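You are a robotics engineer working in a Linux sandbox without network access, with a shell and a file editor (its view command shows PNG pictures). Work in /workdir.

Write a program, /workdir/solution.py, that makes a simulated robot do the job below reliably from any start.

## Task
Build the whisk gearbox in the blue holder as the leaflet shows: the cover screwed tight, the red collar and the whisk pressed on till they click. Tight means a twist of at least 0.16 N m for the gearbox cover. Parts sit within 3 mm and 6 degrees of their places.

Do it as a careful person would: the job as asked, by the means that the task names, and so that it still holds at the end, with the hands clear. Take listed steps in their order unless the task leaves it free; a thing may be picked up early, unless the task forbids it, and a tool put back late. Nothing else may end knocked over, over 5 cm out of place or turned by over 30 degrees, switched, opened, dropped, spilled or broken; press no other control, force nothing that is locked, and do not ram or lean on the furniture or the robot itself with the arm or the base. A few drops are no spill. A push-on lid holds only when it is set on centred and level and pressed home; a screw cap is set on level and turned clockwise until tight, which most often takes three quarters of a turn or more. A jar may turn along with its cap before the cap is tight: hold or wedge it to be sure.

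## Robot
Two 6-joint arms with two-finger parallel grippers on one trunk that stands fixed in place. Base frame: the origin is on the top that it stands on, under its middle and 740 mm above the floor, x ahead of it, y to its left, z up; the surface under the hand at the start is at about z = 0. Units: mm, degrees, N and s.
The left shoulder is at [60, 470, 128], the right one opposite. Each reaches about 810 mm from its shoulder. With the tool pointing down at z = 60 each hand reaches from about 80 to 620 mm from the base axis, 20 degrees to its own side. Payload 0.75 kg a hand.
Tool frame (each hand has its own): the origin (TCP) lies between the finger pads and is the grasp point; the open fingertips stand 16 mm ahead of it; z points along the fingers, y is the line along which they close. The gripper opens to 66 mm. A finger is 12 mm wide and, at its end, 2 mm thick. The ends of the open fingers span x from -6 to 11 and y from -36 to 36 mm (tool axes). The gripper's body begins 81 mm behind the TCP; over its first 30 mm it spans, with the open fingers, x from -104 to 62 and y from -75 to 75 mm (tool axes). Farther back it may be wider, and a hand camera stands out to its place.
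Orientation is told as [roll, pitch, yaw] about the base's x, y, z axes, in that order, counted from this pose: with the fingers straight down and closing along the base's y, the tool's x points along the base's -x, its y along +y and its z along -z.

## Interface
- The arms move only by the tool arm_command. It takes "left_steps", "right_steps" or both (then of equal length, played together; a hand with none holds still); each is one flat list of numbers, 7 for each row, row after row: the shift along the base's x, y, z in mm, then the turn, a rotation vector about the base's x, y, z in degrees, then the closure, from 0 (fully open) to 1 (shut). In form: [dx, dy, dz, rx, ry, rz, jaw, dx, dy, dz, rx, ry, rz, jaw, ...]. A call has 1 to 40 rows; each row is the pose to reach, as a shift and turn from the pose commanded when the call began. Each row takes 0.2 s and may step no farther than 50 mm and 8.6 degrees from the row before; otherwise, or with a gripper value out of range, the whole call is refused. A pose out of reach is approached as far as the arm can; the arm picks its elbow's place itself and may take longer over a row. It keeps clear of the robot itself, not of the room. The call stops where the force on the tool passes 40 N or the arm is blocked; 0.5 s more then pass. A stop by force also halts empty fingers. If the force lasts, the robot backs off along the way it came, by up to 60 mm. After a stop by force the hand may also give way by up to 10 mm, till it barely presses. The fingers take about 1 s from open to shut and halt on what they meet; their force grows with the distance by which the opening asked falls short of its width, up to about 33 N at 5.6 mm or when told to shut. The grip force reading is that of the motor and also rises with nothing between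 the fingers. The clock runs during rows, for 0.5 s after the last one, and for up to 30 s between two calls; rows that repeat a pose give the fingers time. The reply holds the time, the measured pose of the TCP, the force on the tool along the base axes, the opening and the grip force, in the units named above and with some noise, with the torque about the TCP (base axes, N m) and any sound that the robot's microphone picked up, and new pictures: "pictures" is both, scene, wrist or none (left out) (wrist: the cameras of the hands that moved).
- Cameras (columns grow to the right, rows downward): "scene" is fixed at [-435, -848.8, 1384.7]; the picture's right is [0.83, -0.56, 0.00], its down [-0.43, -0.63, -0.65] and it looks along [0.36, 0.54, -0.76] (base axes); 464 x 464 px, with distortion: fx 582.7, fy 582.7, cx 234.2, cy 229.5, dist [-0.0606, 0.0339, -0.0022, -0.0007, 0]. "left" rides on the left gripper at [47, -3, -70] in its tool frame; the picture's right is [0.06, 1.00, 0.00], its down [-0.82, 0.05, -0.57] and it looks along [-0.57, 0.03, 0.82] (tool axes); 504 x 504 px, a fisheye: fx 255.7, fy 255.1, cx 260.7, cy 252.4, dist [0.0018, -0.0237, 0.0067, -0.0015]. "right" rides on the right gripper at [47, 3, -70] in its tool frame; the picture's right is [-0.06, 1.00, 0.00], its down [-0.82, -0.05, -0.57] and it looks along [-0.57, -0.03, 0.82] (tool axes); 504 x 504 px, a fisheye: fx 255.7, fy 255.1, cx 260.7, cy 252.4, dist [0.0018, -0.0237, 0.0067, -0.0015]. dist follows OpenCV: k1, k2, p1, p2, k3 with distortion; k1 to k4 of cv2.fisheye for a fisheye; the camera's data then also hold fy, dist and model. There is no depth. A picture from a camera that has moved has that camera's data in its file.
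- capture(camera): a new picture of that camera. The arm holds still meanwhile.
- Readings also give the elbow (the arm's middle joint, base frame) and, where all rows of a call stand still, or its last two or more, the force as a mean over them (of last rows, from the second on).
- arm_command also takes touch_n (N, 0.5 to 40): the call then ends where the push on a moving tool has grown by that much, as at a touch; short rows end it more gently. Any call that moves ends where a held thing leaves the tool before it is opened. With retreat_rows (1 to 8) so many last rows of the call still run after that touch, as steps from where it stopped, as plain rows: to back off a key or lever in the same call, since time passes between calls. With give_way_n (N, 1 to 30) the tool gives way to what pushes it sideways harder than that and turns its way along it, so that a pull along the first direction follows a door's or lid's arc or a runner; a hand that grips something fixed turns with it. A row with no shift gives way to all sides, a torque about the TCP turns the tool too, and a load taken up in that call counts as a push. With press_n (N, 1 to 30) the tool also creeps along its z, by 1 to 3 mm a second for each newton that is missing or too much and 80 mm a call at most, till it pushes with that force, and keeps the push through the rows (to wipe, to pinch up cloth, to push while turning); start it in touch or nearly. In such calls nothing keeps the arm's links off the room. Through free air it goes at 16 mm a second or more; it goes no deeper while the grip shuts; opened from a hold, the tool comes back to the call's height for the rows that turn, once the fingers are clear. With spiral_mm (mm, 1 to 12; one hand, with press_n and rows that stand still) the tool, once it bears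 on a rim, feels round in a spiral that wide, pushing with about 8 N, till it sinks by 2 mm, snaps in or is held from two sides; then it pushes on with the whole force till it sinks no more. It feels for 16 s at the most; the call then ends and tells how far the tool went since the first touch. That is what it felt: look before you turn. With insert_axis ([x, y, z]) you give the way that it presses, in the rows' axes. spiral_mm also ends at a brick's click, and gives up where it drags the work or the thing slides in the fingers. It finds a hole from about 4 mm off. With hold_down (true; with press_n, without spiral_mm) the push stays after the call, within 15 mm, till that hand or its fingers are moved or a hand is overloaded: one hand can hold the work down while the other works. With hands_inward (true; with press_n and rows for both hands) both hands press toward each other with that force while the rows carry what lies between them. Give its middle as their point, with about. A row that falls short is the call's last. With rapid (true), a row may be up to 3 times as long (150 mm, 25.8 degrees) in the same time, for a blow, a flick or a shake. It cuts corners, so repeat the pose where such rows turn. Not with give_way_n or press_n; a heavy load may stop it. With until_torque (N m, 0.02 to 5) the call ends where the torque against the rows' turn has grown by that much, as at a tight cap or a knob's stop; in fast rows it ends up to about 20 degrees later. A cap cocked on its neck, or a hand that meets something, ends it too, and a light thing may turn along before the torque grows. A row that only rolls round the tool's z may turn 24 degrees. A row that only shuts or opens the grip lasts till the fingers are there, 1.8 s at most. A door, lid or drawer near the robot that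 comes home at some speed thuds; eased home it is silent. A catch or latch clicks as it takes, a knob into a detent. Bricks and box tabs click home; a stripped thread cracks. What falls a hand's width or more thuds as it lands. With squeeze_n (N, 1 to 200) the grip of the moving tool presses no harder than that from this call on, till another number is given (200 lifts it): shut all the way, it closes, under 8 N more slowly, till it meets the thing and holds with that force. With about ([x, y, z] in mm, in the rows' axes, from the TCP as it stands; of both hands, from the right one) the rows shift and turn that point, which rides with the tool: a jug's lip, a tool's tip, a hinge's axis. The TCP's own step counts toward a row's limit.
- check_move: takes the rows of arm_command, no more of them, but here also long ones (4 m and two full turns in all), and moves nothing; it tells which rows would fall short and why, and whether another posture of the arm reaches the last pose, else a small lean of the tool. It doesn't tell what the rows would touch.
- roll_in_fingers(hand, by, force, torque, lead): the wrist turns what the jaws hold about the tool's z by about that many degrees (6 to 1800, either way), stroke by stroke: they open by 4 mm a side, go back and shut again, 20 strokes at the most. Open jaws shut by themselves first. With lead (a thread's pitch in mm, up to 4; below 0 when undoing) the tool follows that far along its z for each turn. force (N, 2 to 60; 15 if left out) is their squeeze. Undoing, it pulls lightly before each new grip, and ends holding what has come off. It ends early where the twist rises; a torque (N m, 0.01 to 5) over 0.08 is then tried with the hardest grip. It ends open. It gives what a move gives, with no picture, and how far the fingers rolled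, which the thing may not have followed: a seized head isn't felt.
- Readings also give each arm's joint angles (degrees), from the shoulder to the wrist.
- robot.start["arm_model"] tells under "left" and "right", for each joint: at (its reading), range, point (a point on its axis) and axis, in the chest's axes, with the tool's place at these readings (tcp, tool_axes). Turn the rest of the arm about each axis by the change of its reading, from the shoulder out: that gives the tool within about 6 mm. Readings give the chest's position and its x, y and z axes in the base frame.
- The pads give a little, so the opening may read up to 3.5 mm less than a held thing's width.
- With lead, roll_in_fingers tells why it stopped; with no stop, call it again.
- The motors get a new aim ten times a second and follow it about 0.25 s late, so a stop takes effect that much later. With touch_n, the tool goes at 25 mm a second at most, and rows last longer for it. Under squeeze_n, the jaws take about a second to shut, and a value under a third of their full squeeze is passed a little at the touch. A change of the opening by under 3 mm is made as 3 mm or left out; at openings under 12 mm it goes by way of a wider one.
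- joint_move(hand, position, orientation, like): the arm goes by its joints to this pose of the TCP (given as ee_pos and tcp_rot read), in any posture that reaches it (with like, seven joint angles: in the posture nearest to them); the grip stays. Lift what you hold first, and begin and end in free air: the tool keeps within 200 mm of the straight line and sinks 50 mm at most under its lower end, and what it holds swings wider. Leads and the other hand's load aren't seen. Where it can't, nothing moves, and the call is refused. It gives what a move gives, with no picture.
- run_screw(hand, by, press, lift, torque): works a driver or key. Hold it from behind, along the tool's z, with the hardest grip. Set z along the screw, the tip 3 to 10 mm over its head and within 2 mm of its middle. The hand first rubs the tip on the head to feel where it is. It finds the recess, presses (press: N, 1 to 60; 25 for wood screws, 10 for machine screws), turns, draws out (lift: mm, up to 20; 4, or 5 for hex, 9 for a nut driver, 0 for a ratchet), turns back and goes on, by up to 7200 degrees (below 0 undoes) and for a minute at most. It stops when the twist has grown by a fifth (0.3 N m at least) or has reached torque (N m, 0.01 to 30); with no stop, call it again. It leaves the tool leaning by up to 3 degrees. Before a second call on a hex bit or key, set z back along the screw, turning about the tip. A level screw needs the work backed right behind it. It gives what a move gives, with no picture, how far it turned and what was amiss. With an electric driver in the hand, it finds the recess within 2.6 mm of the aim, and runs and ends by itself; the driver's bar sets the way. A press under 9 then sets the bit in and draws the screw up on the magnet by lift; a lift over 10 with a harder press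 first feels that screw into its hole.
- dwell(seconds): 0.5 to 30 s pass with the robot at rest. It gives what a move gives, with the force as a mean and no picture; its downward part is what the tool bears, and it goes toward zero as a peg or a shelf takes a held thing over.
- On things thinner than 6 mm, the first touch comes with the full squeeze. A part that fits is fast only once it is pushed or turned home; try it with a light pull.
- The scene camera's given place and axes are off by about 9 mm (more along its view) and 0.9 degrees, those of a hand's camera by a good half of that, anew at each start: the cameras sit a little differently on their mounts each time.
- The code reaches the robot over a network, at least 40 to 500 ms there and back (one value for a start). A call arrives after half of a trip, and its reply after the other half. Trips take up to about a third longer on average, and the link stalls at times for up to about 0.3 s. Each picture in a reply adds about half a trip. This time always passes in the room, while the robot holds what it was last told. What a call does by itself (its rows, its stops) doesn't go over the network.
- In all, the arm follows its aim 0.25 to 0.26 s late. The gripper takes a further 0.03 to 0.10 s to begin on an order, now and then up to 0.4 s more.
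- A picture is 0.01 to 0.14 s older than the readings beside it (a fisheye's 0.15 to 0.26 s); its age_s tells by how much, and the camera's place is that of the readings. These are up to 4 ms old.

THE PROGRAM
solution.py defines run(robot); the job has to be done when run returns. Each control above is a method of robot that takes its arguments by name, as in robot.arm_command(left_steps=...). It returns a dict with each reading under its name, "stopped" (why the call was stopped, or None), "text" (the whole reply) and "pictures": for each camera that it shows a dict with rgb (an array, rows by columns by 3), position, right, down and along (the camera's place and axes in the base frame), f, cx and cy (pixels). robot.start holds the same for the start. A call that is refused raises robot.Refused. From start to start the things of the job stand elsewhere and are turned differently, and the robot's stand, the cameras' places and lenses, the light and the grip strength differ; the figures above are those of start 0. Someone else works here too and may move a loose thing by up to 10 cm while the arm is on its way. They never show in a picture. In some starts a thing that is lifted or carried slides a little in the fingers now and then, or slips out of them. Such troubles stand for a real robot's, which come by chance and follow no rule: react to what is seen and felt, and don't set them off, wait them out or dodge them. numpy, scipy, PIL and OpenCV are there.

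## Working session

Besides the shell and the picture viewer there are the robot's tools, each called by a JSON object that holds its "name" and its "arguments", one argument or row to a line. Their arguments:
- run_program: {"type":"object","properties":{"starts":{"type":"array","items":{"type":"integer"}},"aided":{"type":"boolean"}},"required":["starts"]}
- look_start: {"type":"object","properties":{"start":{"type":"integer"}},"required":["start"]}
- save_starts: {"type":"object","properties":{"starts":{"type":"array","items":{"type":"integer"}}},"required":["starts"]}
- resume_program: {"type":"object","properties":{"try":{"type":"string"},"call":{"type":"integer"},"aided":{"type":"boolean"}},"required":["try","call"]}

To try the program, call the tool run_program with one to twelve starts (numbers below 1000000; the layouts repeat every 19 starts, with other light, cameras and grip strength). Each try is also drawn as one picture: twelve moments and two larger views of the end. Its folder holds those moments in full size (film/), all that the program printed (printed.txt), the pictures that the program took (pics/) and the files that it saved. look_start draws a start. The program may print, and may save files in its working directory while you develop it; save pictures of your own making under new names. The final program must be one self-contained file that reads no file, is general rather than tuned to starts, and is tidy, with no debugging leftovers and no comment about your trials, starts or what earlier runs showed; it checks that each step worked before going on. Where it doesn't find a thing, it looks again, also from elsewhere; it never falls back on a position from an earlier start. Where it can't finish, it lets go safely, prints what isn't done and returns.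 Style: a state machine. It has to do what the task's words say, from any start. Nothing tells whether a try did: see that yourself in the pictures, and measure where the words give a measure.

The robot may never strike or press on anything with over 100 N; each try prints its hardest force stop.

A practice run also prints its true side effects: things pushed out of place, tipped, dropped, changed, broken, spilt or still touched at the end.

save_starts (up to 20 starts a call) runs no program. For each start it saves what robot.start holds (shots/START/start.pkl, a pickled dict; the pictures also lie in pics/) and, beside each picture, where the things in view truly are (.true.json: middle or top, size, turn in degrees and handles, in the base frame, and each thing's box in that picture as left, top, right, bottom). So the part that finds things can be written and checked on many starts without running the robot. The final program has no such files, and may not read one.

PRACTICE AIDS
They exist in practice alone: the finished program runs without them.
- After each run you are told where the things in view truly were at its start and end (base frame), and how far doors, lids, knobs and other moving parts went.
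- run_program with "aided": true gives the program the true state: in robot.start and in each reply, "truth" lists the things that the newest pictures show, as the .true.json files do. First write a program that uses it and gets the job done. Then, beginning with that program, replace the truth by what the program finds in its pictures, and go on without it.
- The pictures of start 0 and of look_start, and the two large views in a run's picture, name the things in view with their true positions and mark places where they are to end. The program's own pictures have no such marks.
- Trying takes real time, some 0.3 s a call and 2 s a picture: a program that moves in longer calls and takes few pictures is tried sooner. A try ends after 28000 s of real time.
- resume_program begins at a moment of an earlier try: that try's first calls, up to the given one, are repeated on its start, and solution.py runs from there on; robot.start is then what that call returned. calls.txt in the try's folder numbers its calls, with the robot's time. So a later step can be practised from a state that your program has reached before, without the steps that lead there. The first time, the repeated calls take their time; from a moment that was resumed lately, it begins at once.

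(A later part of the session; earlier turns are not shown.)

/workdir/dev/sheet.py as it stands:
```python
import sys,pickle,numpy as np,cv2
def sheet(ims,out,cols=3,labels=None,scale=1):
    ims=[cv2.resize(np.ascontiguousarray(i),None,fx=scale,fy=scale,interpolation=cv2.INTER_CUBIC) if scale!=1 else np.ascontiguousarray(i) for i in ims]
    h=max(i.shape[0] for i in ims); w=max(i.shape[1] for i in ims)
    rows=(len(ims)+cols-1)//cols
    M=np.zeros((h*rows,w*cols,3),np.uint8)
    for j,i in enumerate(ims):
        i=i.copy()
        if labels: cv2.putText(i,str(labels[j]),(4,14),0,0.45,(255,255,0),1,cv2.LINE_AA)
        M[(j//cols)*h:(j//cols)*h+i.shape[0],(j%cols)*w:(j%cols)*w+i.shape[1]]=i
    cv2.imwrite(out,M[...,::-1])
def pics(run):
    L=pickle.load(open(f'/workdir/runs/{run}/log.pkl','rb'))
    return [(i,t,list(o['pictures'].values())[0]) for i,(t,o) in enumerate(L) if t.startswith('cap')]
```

View /workdir/v/a.png

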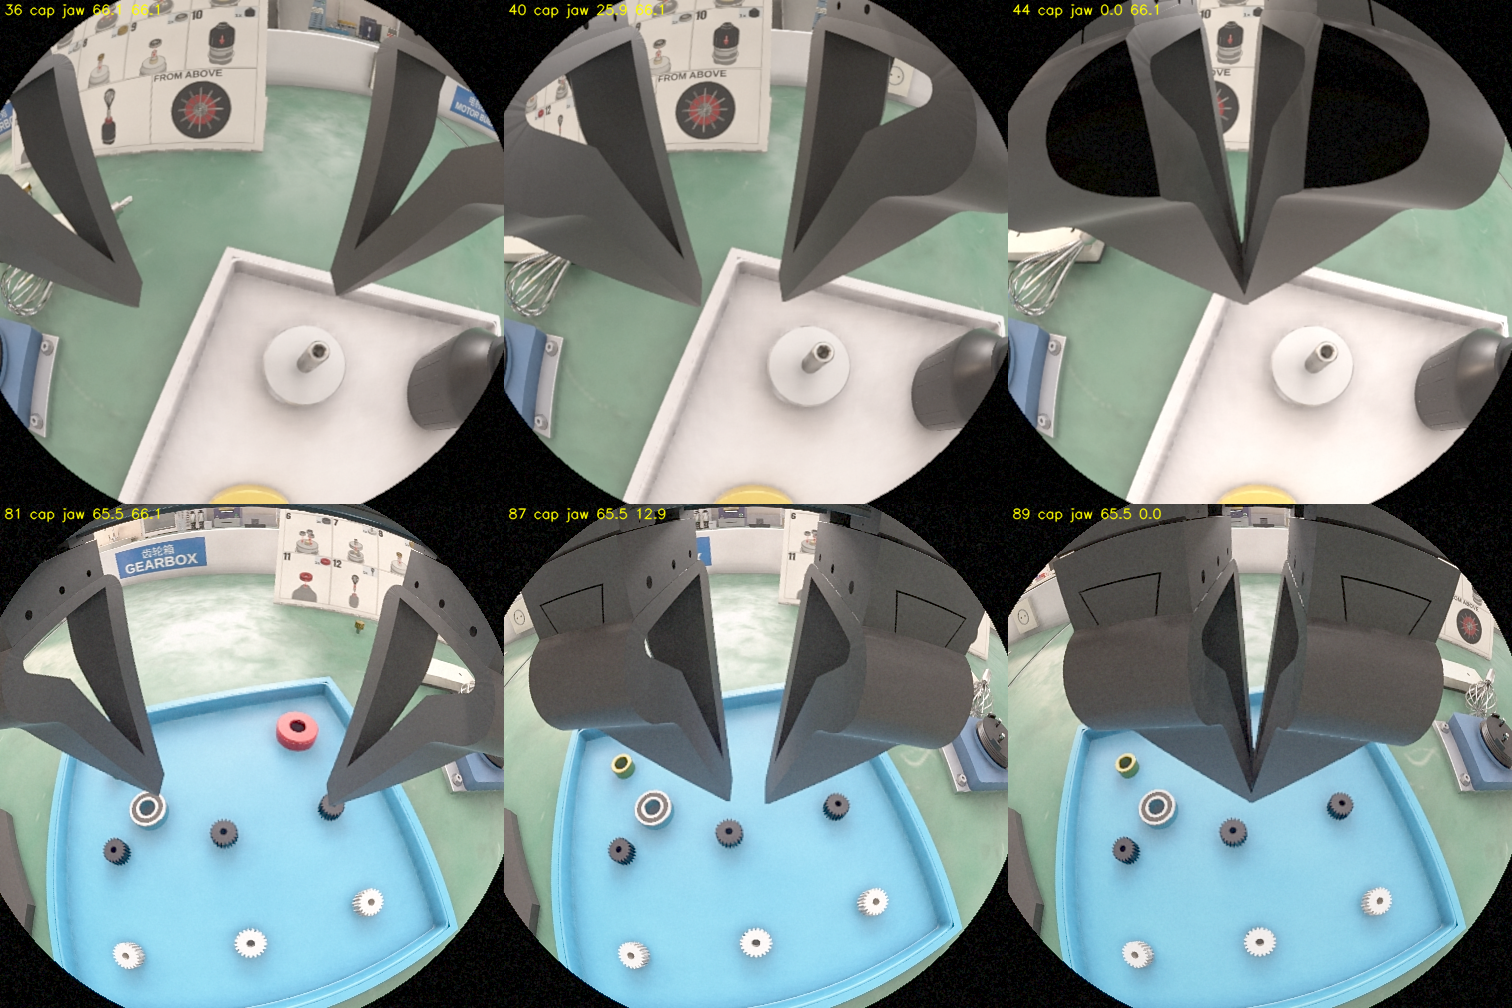

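```bash
cd /workdir/dev; python3 -c "
from sheet import *
P={i:p for i,t,p in pics('008_start5')}
P4={i:p for i,t,p in pics('004_start5')}
g=lambda a:(255*(a/255.)**0.7).astype(np.uint8)
f=lambda p,y,x:g(p['rgb'][::-1,::-1][y:y+200,x:x+250])
sheet([f(P4[14],220,140),f(P[49],215,120)],'../v/a.png',2,scale=3)
"
```

```text
(no output)
```

View /workdir/v/a.png

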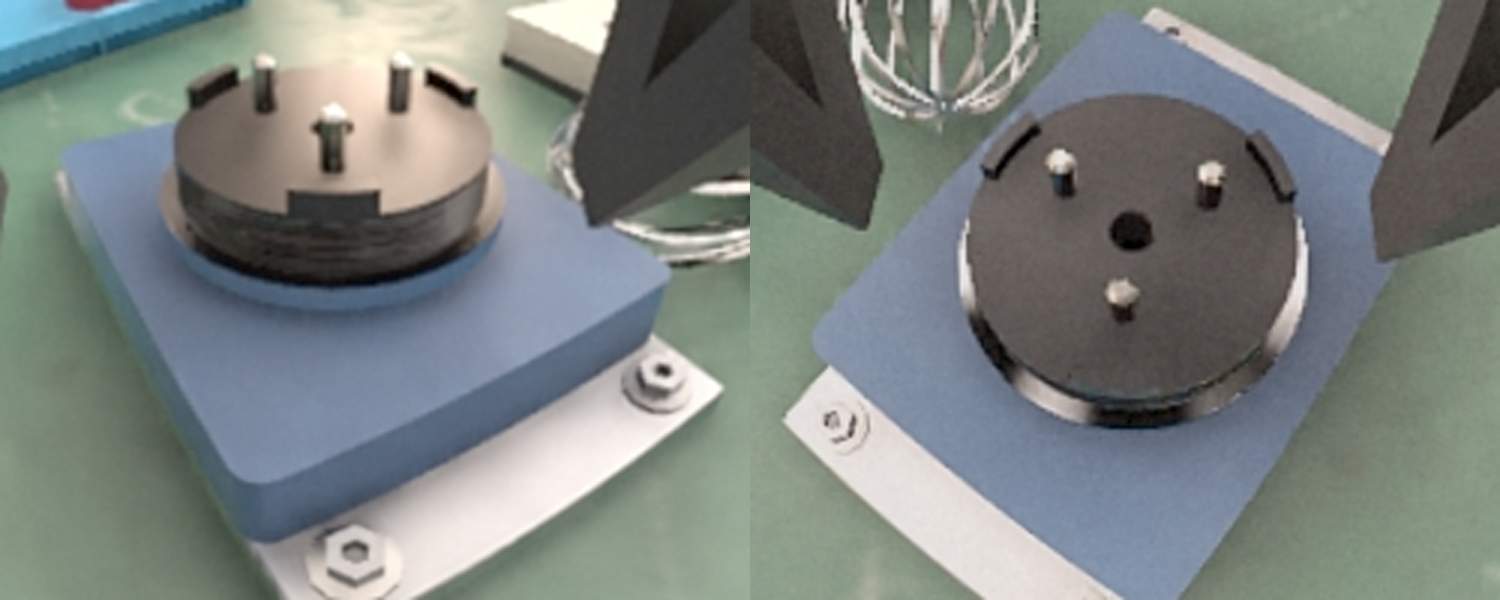

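```bash
cd /workdir/dev; cat > cam.py <<'EOF'
import numpy as np, cv2
from kin import *
class View:
    def __init__(s, pic):
        s.rgb = pic['rgb']; s.p = np.array(pic['position'], float)
        s.R = Rot.from_matrix(np.array([pic['right'], pic['down'], pic['along']]).T).as_matrix()
        s.f = np.array([pic['f'], pic.get('fy', pic['f'])]); s.c = np.array([pic['cx'], pic['cy']]); s.k = np.array(pic['dist']); s.fish = pic['model'] == 'fisheye'
        s.p0, s.R0 = s.p.copy(), s.R.copy()
        s.im = cv2.GaussianBlur(s.rgb.astype(np.float32), (0, 0), 0.6)
    def pix(s, X):
        if s.fish:
            r = np.hypot(X[..., 0], X[..., 1]) + 1e-9; t = np.arctan2(r, X[..., 2]); t2 = t*t; k = s.k
            return X[..., :2]*(t*(1+t2*(k[0]+t2*(k[1]+t2*(k[2]+t2*k[3]))))/r)[..., None]*s.f+s.c
        x = X[..., 0]/X[..., 2]; y = X[..., 1]/X[..., 2]; r2 = x*x+y*y; k1, k2, p1, p2, k3 = s.k
        g = 1+r2*(k1+r2*(k2+r2*k3))
        return np.stack([x*g+2*p1*x*y+p2*(r2+2*x*x), y*g+p1*(r2+2*y*y)+2*p2*x*y], -1)*s.f+s.c
    def project(s, P): return s.pix((np.asarray(P, float)-s.p)@s.R)
    def rays(s, uv):
        m = (np.asarray(uv, float)-s.c)/s.f; d = np.linalg.norm(m, axis=-1)+1e-9; t = d.copy(); k = s.k
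        for _ in range(8): t2 = t*t; t = d/(1+t2*(k[0]+t2*(k[1]+t2*(k[2]+t2*k[3]))))
        return np.concatenate([m*(np.sin(t)/d)[..., None], np.cos(t)[..., None]], -1)@s.R.T
    def on_plane(s, uv, z):
        r = s.rays(uv); return s.p+r*((z-s.p[2])/r[..., 2])[..., None]
    def top(s, c, z, half, res):
        g = np.arange(-half, half, res); X, Y = np.meshgrid(-g, -g, indexing='ij')
        uv = s.project(np.stack([c[0]+X, c[1]+Y, np.full_like(X, z)], -1)).astype(np.float32)
        return cv2.remap(s.rgb, uv[..., 0], uv[..., 1], cv2.INTER_CUBIC)
def grid(im, half, res, step=10):
    im = im.copy()
    for v in np.arange(-half, half, step):
        k = int(round((v+half)/res)); im[k, ::4] = (255, 255, 0) if v else (255, 0, 0); im[::4, k] = (255, 255, 0) if v else (255, 0, 0)
    return im
EOF
python3 -c "
from sheet import *
from cam import *
P={i:p for i,t,p in pics('008_start5')}
sheet([grid(View(P[i]).top((250,10),z,80,0.32),80,0.32) for i,z in ((3,24),(47,24),(50,37))],'../v/a.png',3)
"
```

```text
(no output)
```

View /workdir/v/a.png

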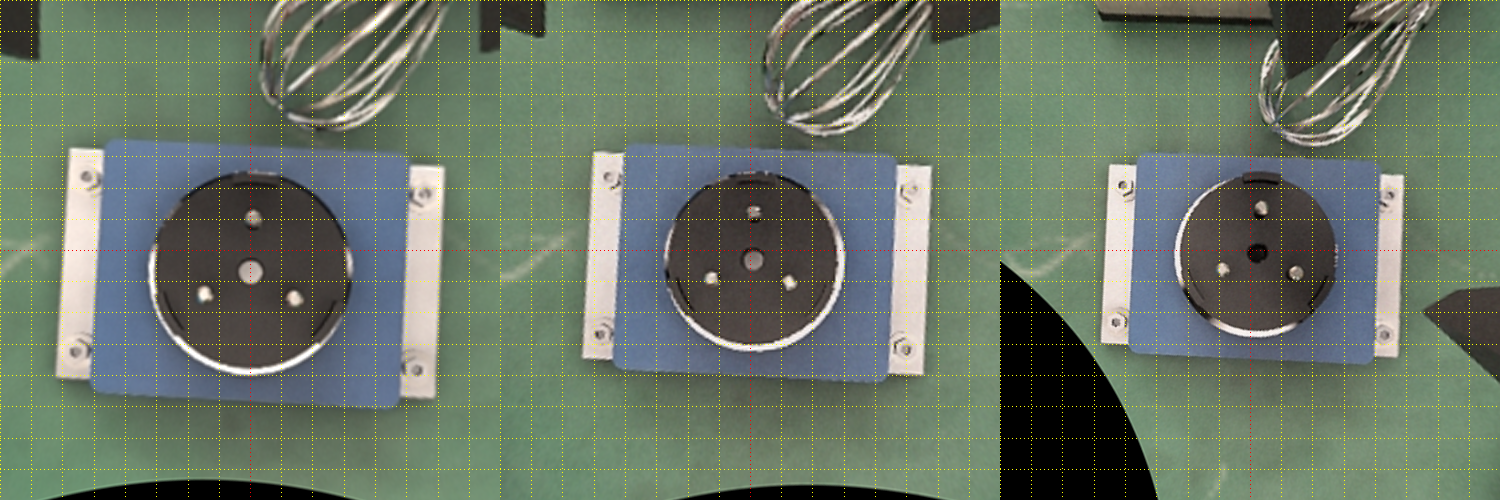

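```bash
cd /workdir/dev; cat > edges.py <<'EOF'
import numpy as np, cv2
from cam import *
BLUE=np.array([-.5,-.5,1.]); BRIGHT=np.ones(3)/3; RED=np.array([1.,-.5,-.5]); YEL=np.array([.5,.5,-1.]); GREEN=np.array([-.5,1,-.5])
def circle(r,z,n=48,c=(0,0),a0=0,a1=360):
    a=np.radians(a0+(a1-a0)*(np.arange(n)+.5)/n)
    return np.stack([c[0]+r*np.cos(a),c[1]+r*np.sin(a),np.full(n,z)],1),np.stack([-np.sin(a),np.cos(a),0*a],1)
def seg(a,b,n):
    a=np.array(a,float);b=np.array(b,float);t=((np.arange(n)+.5)/n)[:,None]
    return a+(b-a)*t,np.tile((b-a)/np.linalg.norm(b-a),(n,1))
def rect(a,b,z,cut,n=12,sides=(0,1,2,3)):
    S=[seg((a,-b+cut,z),(a,b-cut,z),n),seg((a-cut,b,z),(-a+cut,b,z),n),seg((-a,b-cut,z),(-a,-b+cut,z),n),seg((-a+cut,-b,z),(a-cut,-b,z),n)]
    return np.vstack([S[k][0] for k in sides]),np.vstack([S[k][1] for k in sides])
def outward(T): return np.stack([T[:,1],-T[:,0],0*T[:,0]],1)
def facing(P,T,eye): return np.einsum('ij,ij->i',outward(T),eye-P)>0
def hid_cyl(P,eye,c,r,z0,z1):
    d=eye-P; t0=np.clip((z0-P[:,2])/d[:,2],0,1); t1=np.clip((z1-P[:,2])/d[:,2],0,1)
    q=P[:,:2]-c; t=np.clip(-np.einsum('ij,ij->i',q,d[:,:2])/(np.einsum('ij,ij->i',d[:,:2],d[:,:2])+1e-9),t0,t1)
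    return (np.linalg.norm(q+d[:,:2]*t[:,None],axis=1)<r)&(z1>P[:,2]+.2)
def hid_box(P,eye,lo,hi):
    d=eye-P+1e-9; a=(np.array(lo)-P)/d; b=(np.array(hi)-P)/d
    t0=np.minimum(a,b).max(1); t1=np.maximum(a,b).min(1)
    return (t1>np.maximum(t0,0))&(hi[2]>P[:,2]+.2)
def normals(v,P,T):
    uv=v.project(P); t=v.project(P+.05*T)-uv; t/=np.linalg.norm(t,axis=1)[:,None]+1e-12
    return uv,np.stack([-t[:,1],t[:,0]],1)
def search(v,uv,n,W,reach,floor=4):
    s=np.arange(-reach-1.5,reach+1.51,.5); t=np.stack([n[:,1],-n[:,0]],1); prof=0
    for o in (-1,0,1):
        q=(uv[:,None]+s[None,:,None]*n[:,None]+o*t[:,None]).astype(np.float32)
        prof=prof+cv2.remap(v.im,q[...,0],q[...,1],cv2.INTER_LINEAR,borderMode=cv2.BORDER_REPLICATE)/3
    g=prof[:,:-4]-prof[:,4:]; s=s[2:-2]
    free=~W.any(1); e=np.where(free[:,None],np.linalg.norm(g,axis=2)/1.7,np.einsum('ijk,ik->ij',g,W))
    pk=(e[:,1:-1]>=e[:,:-2])&(e[:,1:-1]>e[:,2:]); sc=np.where(pk,e[:,1:-1]*np.exp(-.5*(s[1:-1]/reach)**2),-1)
    k=sc.argmax(1)+1; i=np.arange(len(k)); a,b,c=e[i,k-1],e[i,k],e[i,k+1]
    off=s[k]+.25*(a-c)/np.minimum(a-2*b+c,-1e-6)
    return off,np.where((sc.max(1)>0)&(b>floor),b,0)
def finger_mask(v):
    g=v.rgb.max(2); m=np.zeros(g.shape,np.uint8)
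    yy,xx=np.mgrid[:g.shape[0],:g.shape[1]]
    m[np.hypot(xx-v.c[0],yy-v.c[1])>255]=1; m[:3]=m[-3:]=1; m[:,:3]=m[:,-3:]=1
    for poly in ([(178,185),(190,230),(125,450),(0,500),(0,250)],[(328,185),(325,235),(385,450),(503,500),(503,250)]): cv2.fillPoly(m,[np.array(poly)],1)
    return m
def seen(v,uv):
    ok=(uv>2).all(1)&(uv<501).all(1); k=np.clip(np.nan_to_num(uv),0,503).astype(int)
    return ok&(v.mask[k[:,1],k[:,0]]==0)
EOF
cat > ba.py <<'EOF'
import sys,pickle
from edges import *
from sheet import *
from scipy.optimize import least_squares
np.set_printoptions(precision=2,suppress=True,linewidth=180)
SH=dict(a=36,b=44,z=24,pa=36,pb=60,pz=3,rr=29,rz=27,dr=25.5,dz=37,hr=3,br=4)
Z=np.zeros(3)
def holder(S):
    E=[]
    E.append(('blk',*rect(S['a'],S['b'],S['z'],6,14),BLUE))
    E.append(('foot',*rect(S['a'],S['b'],S['pz'],6,10,(1,3)),BLUE))
    E.append(('plate',*rect(S['pa'],S['pb'],S['pz'],2,12,(1,3)),RED+BRIGHT))
    for s in (1,-1):
        E.append(('plate',*seg((s*S['pa'],s*(S['b']+3),S['pz']),(s*S['pa'],s*(S['pb']-2),S['pz']),3),RED+BRIGHT))
        E.append(('plate',*seg((s*S['pa'],-s*(S['pb']-2),S['pz']),(s*S['pa'],-s*(S['b']+3),S['pz']),3),RED+BRIGHT))
    E.append(('ring',*circle(S['rr'],S['rz'],40),-BLUE))
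    E.append(('drum',*circle(S['dr'],S['dz'],48),-BLUE-BRIGHT))
    E.append(('hole',*circle(S['hr'],S['dz'],12),Z))
    return E
def pack(E):
    return np.concatenate([[e[0]]*len(e[1]) for e in E]),np.vstack([e[1] for e in E]),np.vstack([e[2] for e in E]),np.vstack([np.tile(e[3],(len(e[1]),1)) for e in E])
def vis(S,N,P,T,eye):
    f=facing(P,T,eye); steep=np.einsum('ij,ij->i',outward(T),eye-P)/(eye[2]-P[:,2])
    ok=~hid_cyl(P,eye,Z[:2],S['dr']+1,S['z'],S['dz']+.5)|np.isin(N,['drum','hole'])
    ok&=~hid_cyl(P,eye,Z[:2],S['rr']+1,S['z'],S['rz'])|np.isin(N,['drum','hole','ring'])
    ok&=~hid_box(P,eye,(-S['a']-1,-S['b']-1,0),(S['a']+1,S['b']+1,S['z']))|(N!='plate')
    ok&=np.where(np.isin(N,['blk','drum','plate']),steep<0.01,True)|((N=='plate')&(steep<.15))
    ok&=np.where(N=='foot',steep>0.05,True)
    ang=np.degrees(np.arctan2(P[:,1],P[:,0])); ok&=(N!='drum')|(np.abs((ang+60)%120-60)>22)
    return ok
def fit_view(v,S,O,reaches=(30,30,20,12,8,5,3,3)):
    N,P,T,W=pack(holder(S))
    for r in reaches:
        ok=vis(S,N,P,T,v.p-O)
        if r>9: ok&=np.isin(N,['blk','foot','ring','plate'])
        uv,n=normals(v,P+O,T); ok&=seen(v,uv); off,st=search(v,uv,n,W,r); ok&=st>0
        tgt=(uv+off[:,None]*n)[ok]; n=n[ok]; Q=P[ok]+O; p,R=v.p.copy(),v.R.copy()
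        def res(x):
            v.p=p+x[:3]; v.R=rv(x[3:])@R
            return np.r_[np.einsum('ij,ij->i',v.project(Q)-tgt,n),(v.p-v.p0)/15*r/3,vr(v.R@v.R0.T)/3*r/3]
        s=least_squares(res,np.zeros(6),loss='cauchy',f_scale=max(.4,r/6)); e=res(s.x)[:-6]
    v.obs=(np.flatnonzero(ok),tgt,n); return e
def draw(v,P,col=(255,255,0),sc=1,im=None):
    im=cv2.resize(v.rgb,None,fx=sc,fy=sc,interpolation=cv2.INTER_CUBIC) if im is None else im
    for u in v.project(P): cv2.circle(im,tuple(np.round(((u+.5)*sc-.5)*16).astype(int)),12,col,-1,cv2.LINE_AA,4)
    return im
if __name__=='__main__':
    O=np.array([250.,10,0]); V=[]
    for run in ('008_start5','008_start24','004_start5'):
        for i,t,p in pics(run):
            if 'base' in t:
                v=View(p); v.mask=finger_mask(v); v.id=(run,i); V.append(v)
    S=dict(SH); keys=['a','b','z','pa','pb','pz','rz','dr','hr']
    for it in range(4):
        E=[fit_view(v,S,O,(30,30,20,12,8,5,5) if it==0 else (5,3,3)) for v in V]
        print(it,np.array([np.median(abs(e)) for e in E]))
        G=[v for v,e in zip(V,E) if np.median(abs(e))<(1 if it<2 else .4)]; B=[(v.p.copy(),v.R.copy()) for v in G]
        def res(x):
            S2=dict(S,**dict(zip(keys,x))); P=pack(holder(S2))[1]+O; out=[]
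            for k,v in enumerate(G):
                y=x[len(keys)+6*k:][:6]; v.p=B[k][0]+y[:3]; v.R=rv(y[3:])@B[k][1]; i,t,n=v.obs
                out.append(np.einsum('ij,ij->i',v.project(P[i])-t,n))
            return np.concatenate(out)
        sp=np.zeros((sum(len(v.obs[0]) for v in G),len(keys)+6*len(G)),bool); sp[:,:len(keys)]=1; a=0
        for k,v in enumerate(G): sp[a:a+len(v.obs[0]),len(keys)+6*k:][:,:6]=1; a+=len(v.obs[0])
        s=least_squares(res,np.r_[[S[k] for k in keys],np.zeros(6*len(G))],loss='cauchy',f_scale=.4,jac_sparsity=sp,x_scale='jac',max_nfev=40); res(s.x)
        S.update(zip(keys,s.x)); print({k:round(float(x),2) for k,x in S.items()})
    pickle.dump((S,{v.id:(v.p,v.R) for v in V}),open('ba.pkl','wb'))
    ims=[]
    for v in V[2:52:6][:8]:
        N,P,T,W=pack(holder(S)); ims.append(draw(v,P[v.obs[0]]+O)[::-1,::-1][150:,60:440])
    sheet(ims,'../v/a.png',4)
    for v in V[:44]: print(v.id,v.p-v.p0,vr(v.R@v.R0.T))
EOF
time python3 ba.py
```

```text
0 [0.6  0.61 0.21 0.42 0.63 0.36 0.43 0.64 0.53 0.18 0.31 0.53 0.57 0.37 0.46 0.72 0.44 0.45 0.4  0.77 0.24 0.45 0.59 0.76 0.38 0.51 0.66 0.36 0.53 0.43 0.75 0.2  0.4  0.52 0.63
 0.44 0.43 0.77 0.47 0.52 0.42 0.8  0.24 0.58 0.64 0.53 0.22 0.51 0.34 0.25 0.5  0.42]
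{'a': 37.09, 'b': 44.81, 'z': 22.65, 'pa': 36.68, 'pb': 59.94, 'pz': 8.37, 'rr': 29.0, 'rz': 26.53, 'dr': 25.36, 'dz': 37.0, 'hr': 3.22, 'br': 4.0}
1 [0.28 0.3  0.25 0.31 0.19 0.21 0.32 0.24 0.24 0.36 0.21 0.21 0.22 0.3  0.3  0.21 0.22 0.26 0.23 0.22 0.36 0.24 0.28 0.22 0.2  0.28 0.19 0.23 0.28 0.27 0.27 0.34 0.19 0.23 0.19
 0.21 0.29 0.23 0.19 0.25 0.21 0.23 0.31 0.23 0.26 0.28 0.24 0.26 0.26 0.26 0.29 0.29]
{'a': 37.46, 'b': 45.16, 'z': 21.88, 'pa': 36.88, 'pb': 60.33, 'pz': 8.25, 'rr': 29.0, 'rz': 26.34, 'dr': 25.39, 'dz': 37.0, 'hr': 3.26, 'br': 4.0}
2 [0.21 0.23 0.16 0.19 0.13 0.21 0.18 0.15 0.15 0.21 0.15 0.15 0.14 0.23 0.19 0.13 0.18 0.19 0.17 0.15 0.22 0.2  0.23 0.12 0.17 0.19 0.11 0.2  0.16 0.15 0.17 0.2  0.12 0.15 0.13
 0.16 0.18 0.16 0.18 0.14 0.14 0.16 0.21 0.18 0.2  0.18 0.21 0.23 0.2  0.2  0.26 0.37]
{'a': 37.66, 'b': 45.42, 'z': 21.58, 'pa': 37.08, 'pb': 60.66, 'pz': 7.9, 'rr': 29.0, 'rz': 26.67, 'dr': 25.47, 'dz': 37.0, 'hr': 3.3, 'br': 4.0}
3 [0.23 0.23 0.14 0.15 0.14 0.17 0.16 0.13 0.13 0.17 0.14 0.14 0.12 0.2  0.17 0.11 0.15 0.16 0.15 0.13 0.22 0.18 0.2  0.12 0.16 0.16 0.11 0.18 0.14 0.13 0.13 0.16 0.1  0.11 0.12
 0.17 0.15 0.13 0.15 0.12 0.12 0.13 0.2  0.14 0.19 0.16 0.2  0.19 0.2  0.2  0.29 0.28]
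{'a': 37.82, 'b': 45.62, 'z': 21.4, 'pa': 37.24, 'pb': 60.94, 'pz': 7.63, 'rr': 29.0, 'rz': 27.11, 'dr': 25.55, 'dz': 37.0, 'hr': 3.34, 'br': 4.0}
('008_start5', 2) [  2.86  -1.34 -15.74] [ 0.66 -1.33  2.76]
('008_start5', 3) [  2.48  -2.07 -14.78] [ 0.72 -1.66  3.  ]
('008_start5', 4) [  2.65  -1.82 -14.67] [ 0.66 -1.93  3.13]
('008_start5', 5) [  3.6    5.76 -15.14] [ 0.83 -1.27  2.91]
('008_start5', 6) [  3.25   5.12 -14.99] [ 0.73 -1.23  3.01]
('008_start5', 7) [ -2.52  10.72 -14.14] [ 0.34 -0.55  2.72]
('008_start5', 8) [ -5.08  -5.66 -14.18] [ 0.22 -2.15  3.17]
('008_start5', 9) [  3.42   5.65 -15.33] [ 0.98 -1.13  3.  ]
('008_start5', 10) [  1.71   4.05 -17.82] [ 1.01 -0.48  2.5 ]
('008_start5', 11) [  5.28  10.03 -10.49] [ 0.56 -2.05  3.27]
('008_start5', 12) [  2.32  -2.7  -15.26] [ 0.77 -1.98  3.08]
('008_start5', 46) [-0.53 -0.67  0.08] [ 1.29 -1.11  3.16]
('008_start5', 47) [-0.08 -2.73  3.24] [ 1.29 -1.28  2.67]
('008_start5', 48) [-1.4  -3.27  2.06] [ 1.07 -1.95  2.27]
('008_start5', 49) [-1.37 -1.26  2.86] [ 0.83 -1.38  2.37]
('008_start5', 50) [-2.03  0.1   3.1 ] [ 1.03 -1.07  2.48]
('008_start5', 51) [ 0.6 -0.5  4.6] [ 1.06 -0.76  2.36]
('008_start5', 52) [ 0.28 -3.29  1.35] [ 1.48 -1.83  2.23]
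('008_start5', 53) [-1.2  -0.78  2.41] [ 0.83 -1.35  2.58]
('008_start5', 54) [-1.3  -0.65  2.47] [ 1.2  -1.9   2.83]
('008_start5', 55) [-1.27 -1.49  2.27] [ 0.4  -0.59  2.1 ]
('008_start5', 56) [-1.97 -2.26  1.46] [ 0.79 -2.11  2.1 ]
('008_start24', 2) [-1.35  2.43 -3.38] [ 0.1  -1.25  2.7 ]
('008_start24', 3) [-1.54  1.94 -2.84] [ 0.09 -1.52  2.94]
('008_start24', 4) [-2.16  1.62 -2.45] [ 0.05 -1.83  3.02]
('008_start24', 5) [-1.27  3.76 -3.16] [ 0.56 -1.73  3.05]
('008_start24', 6) [-2.07  2.31 -3.72] [ 0.29 -1.56  2.89]
('008_start24', 7) [-2.85  5.75 -1.85] [ 0.51 -1.27  2.85]
('008_start24', 8) [-4.71  0.36 -2.59] [-0.03 -1.72  3.18]
('008_start24', 9) [-1.71  3.71 -3.28] [ 0.56 -1.59  2.92]
('008_start24', 10) [-1.77  4.25 -5.49] [ 0.8  -0.82  2.66]
('008_start24', 11) [-1.53  4.41 -0.64] [ 0.19 -2.28  3.15]
('008_start24', 12) [-2.12  1.12 -3.71] [-0.02 -2.12  3.13]
('008_start24', 46) [ 4.52 -0.64  6.19] [ 1.06 -0.62  2.45]
('008_start24', 47) [ 3.77 -2.09  8.32] [ 0.98 -0.95  1.94]
('008_start24', 48) [ 1.91 -2.12  7.53] [ 0.88 -1.64  1.51]
('008_start24', 49) [ 0.61 -4.24  8.19] [ 1.01 -1.25  1.64]
('008_start24', 50) [ 0.3  -3.53  8.37] [ 1.26 -0.82  1.75]
('008_start24', 51) [-1.15 -3.6   9.35] [ 1.28 -0.9   1.62]
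('008_start24', 52) [1.23 0.1  6.89] [ 1.06 -1.85  1.49]
('008_start24', 53) [ 1.05 -3.69  7.98] [ 1.   -1.14  1.85]
('008_start24', 54) [ 1.5  -4.64  7.56] [ 1.36 -1.56  2.15]
('008_start24', 55) [-0.07 -1.8   7.96] [ 0.19 -0.56  1.26]
('008_start24', 56) [ 1.84 -1.86  7.17] [ 0.73 -1.6   1.42]
real	0m16.718s
user	0m16.358s
sys	0m0.410s
```

View /workdir/v/a.png

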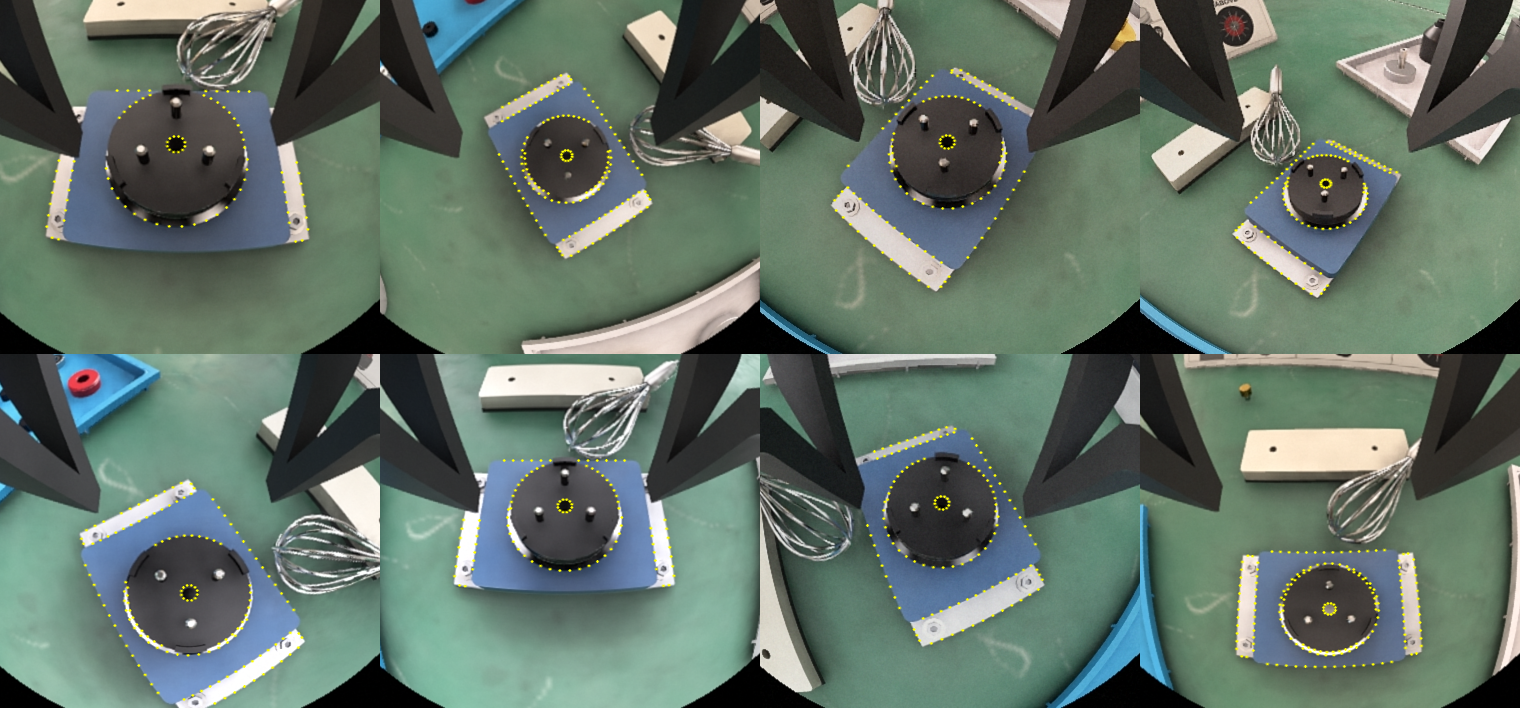

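```bash
cd /workdir/dev; cat > ba2.py <<'EOF'
from ba import *
def joint_ba(G,S,keys,pts,iters=6,sc=.4):
    for it in range(iters):
        nk=len(keys); H=np.zeros((nk+6*len(G),)*2); g=np.zeros(len(H)); P0=pts(S); Pk=[pts(dict(S,**{k:S[k]+.01})) for k in keys]
        for a,v in enumerate(G):
            i,t,n=v.obs; f=lambda P:np.einsum('ij,ij->i',v.project(P[i])-t,n); e=f(P0); J=[(f(P)-e)/.01 for P in Pk]; p,R=v.p,v.R
            for d in np.eye(6)*.01: v.p=p+d[:3]; v.R=rv(d[3:])@R; J.append((f(P0)-e)/.01)
            v.p,v.R=p,R; J=np.array(J).T; w=1/(1+(e/sc)**2); ix=np.r_[:nk,nk+6*a:nk+6*a+6]
            H[np.ix_(ix,ix)]+=J.T@(J*w[:,None]); g[ix]+=J.T@(w*e)
        x=-np.linalg.solve(H+1e-4*np.eye(len(H)),g)
        for k,d in zip(keys,x): S[k]+=d
        for a,v in enumerate(G): y=x[nk+6*a:][:6]; v.p=v.p+y[:3]; v.R=rv(y[3:])@v.R
if __name__=='__main__':
    O=np.array([250.,10,0]); V=[]; S,PO=pickle.load(open('ba.pkl','rb'))
    for run in ('008_start5','008_start24','004_start5'):
        for i,t,p in pics(run):
            if 'base' in t:
                v=View(p); v.mask=finger_mask(v); v.id=(run,i); v.p,v.R=PO[v.id]; V.append(v)
    keys=['a','b','z','pa','pb','pz','rz','dr','hr']
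    for it in range(3):
        E=[fit_view(v,S,O,(3,2)) for v in V]
        joint_ba(V,S,keys,lambda S:pack(holder(S))[1]+O)
        print(np.mean([np.median(abs(e)) for e in E]),{k:round(float(x),2) for k,x in S.items()})
    pickle.dump((S,{v.id:(v.p,v.R) for v in V}),open('ba2.pkl','wb'))
    D={v.id:v for v in V}
    ims=[grid(D[k].top(O,z,40,.16),40,.16,5) for k,z in ((('008_start5',50),37),(('004_start5',4),46),(('008_start5',49),46))]
    def side(v,az,half=40,res=.16):
        u=np.array([np.cos(np.radians(az)),np.sin(np.radians(az)),0]); g=np.arange(-half,half,res); Zz,X=np.meshgrid(-g+30,g,indexing='ij')
        uv=v.project(O+X[...,None]*u+Zz[...,None]*np.array([0,0,1])).astype(np.float32)
        return cv2.remap(v.rgb,uv[...,0],uv[...,1],cv2.INTER_CUBIC)
    ims+=[grid((255*(side(D[k],az)/255.)**.6).astype(np.uint8),40,.16,5) for k,az in ((('004_start5',14),0),(('004_start5',14),-60),(('004_start5',16),-60))]
    sheet(ims,'../v/a.png',3)
EOF
time python3 ba2.py
```

```text
0.14501195744537543 {'a': 38.09, 'b': 45.94, 'z': 21.02, 'pa': 37.53, 'pb': 61.43, 'pz': 7.01, 'rr': 29.0, 'rz': 27.52, 'dr': 25.68, 'dz': 37.0, 'hr': 3.38, 'br': 4.0}
0.12801830664164973 {'a': 38.09, 'b': 45.93, 'z': 21.03, 'pa': 37.52, 'pb': 61.43, 'pz': 7.03, 'rr': 29.0, 'rz': 27.55, 'dr': 25.68, 'dz': 37.0, 'hr': 3.38, 'br': 4.0}
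0.12751388502948996 {'a': 38.09, 'b': 45.93, 'z': 21.04, 'pa': 37.52, 'pb': 61.43, 'pz': 7.03, 'rr': 29.0, 'rz': 27.55, 'dr': 25.68, 'dz': 37.0, 'hr': 3.38, 'br': 4.0}
real	0m4.180s
user	0m3.942s
sys	0m0.373s
```

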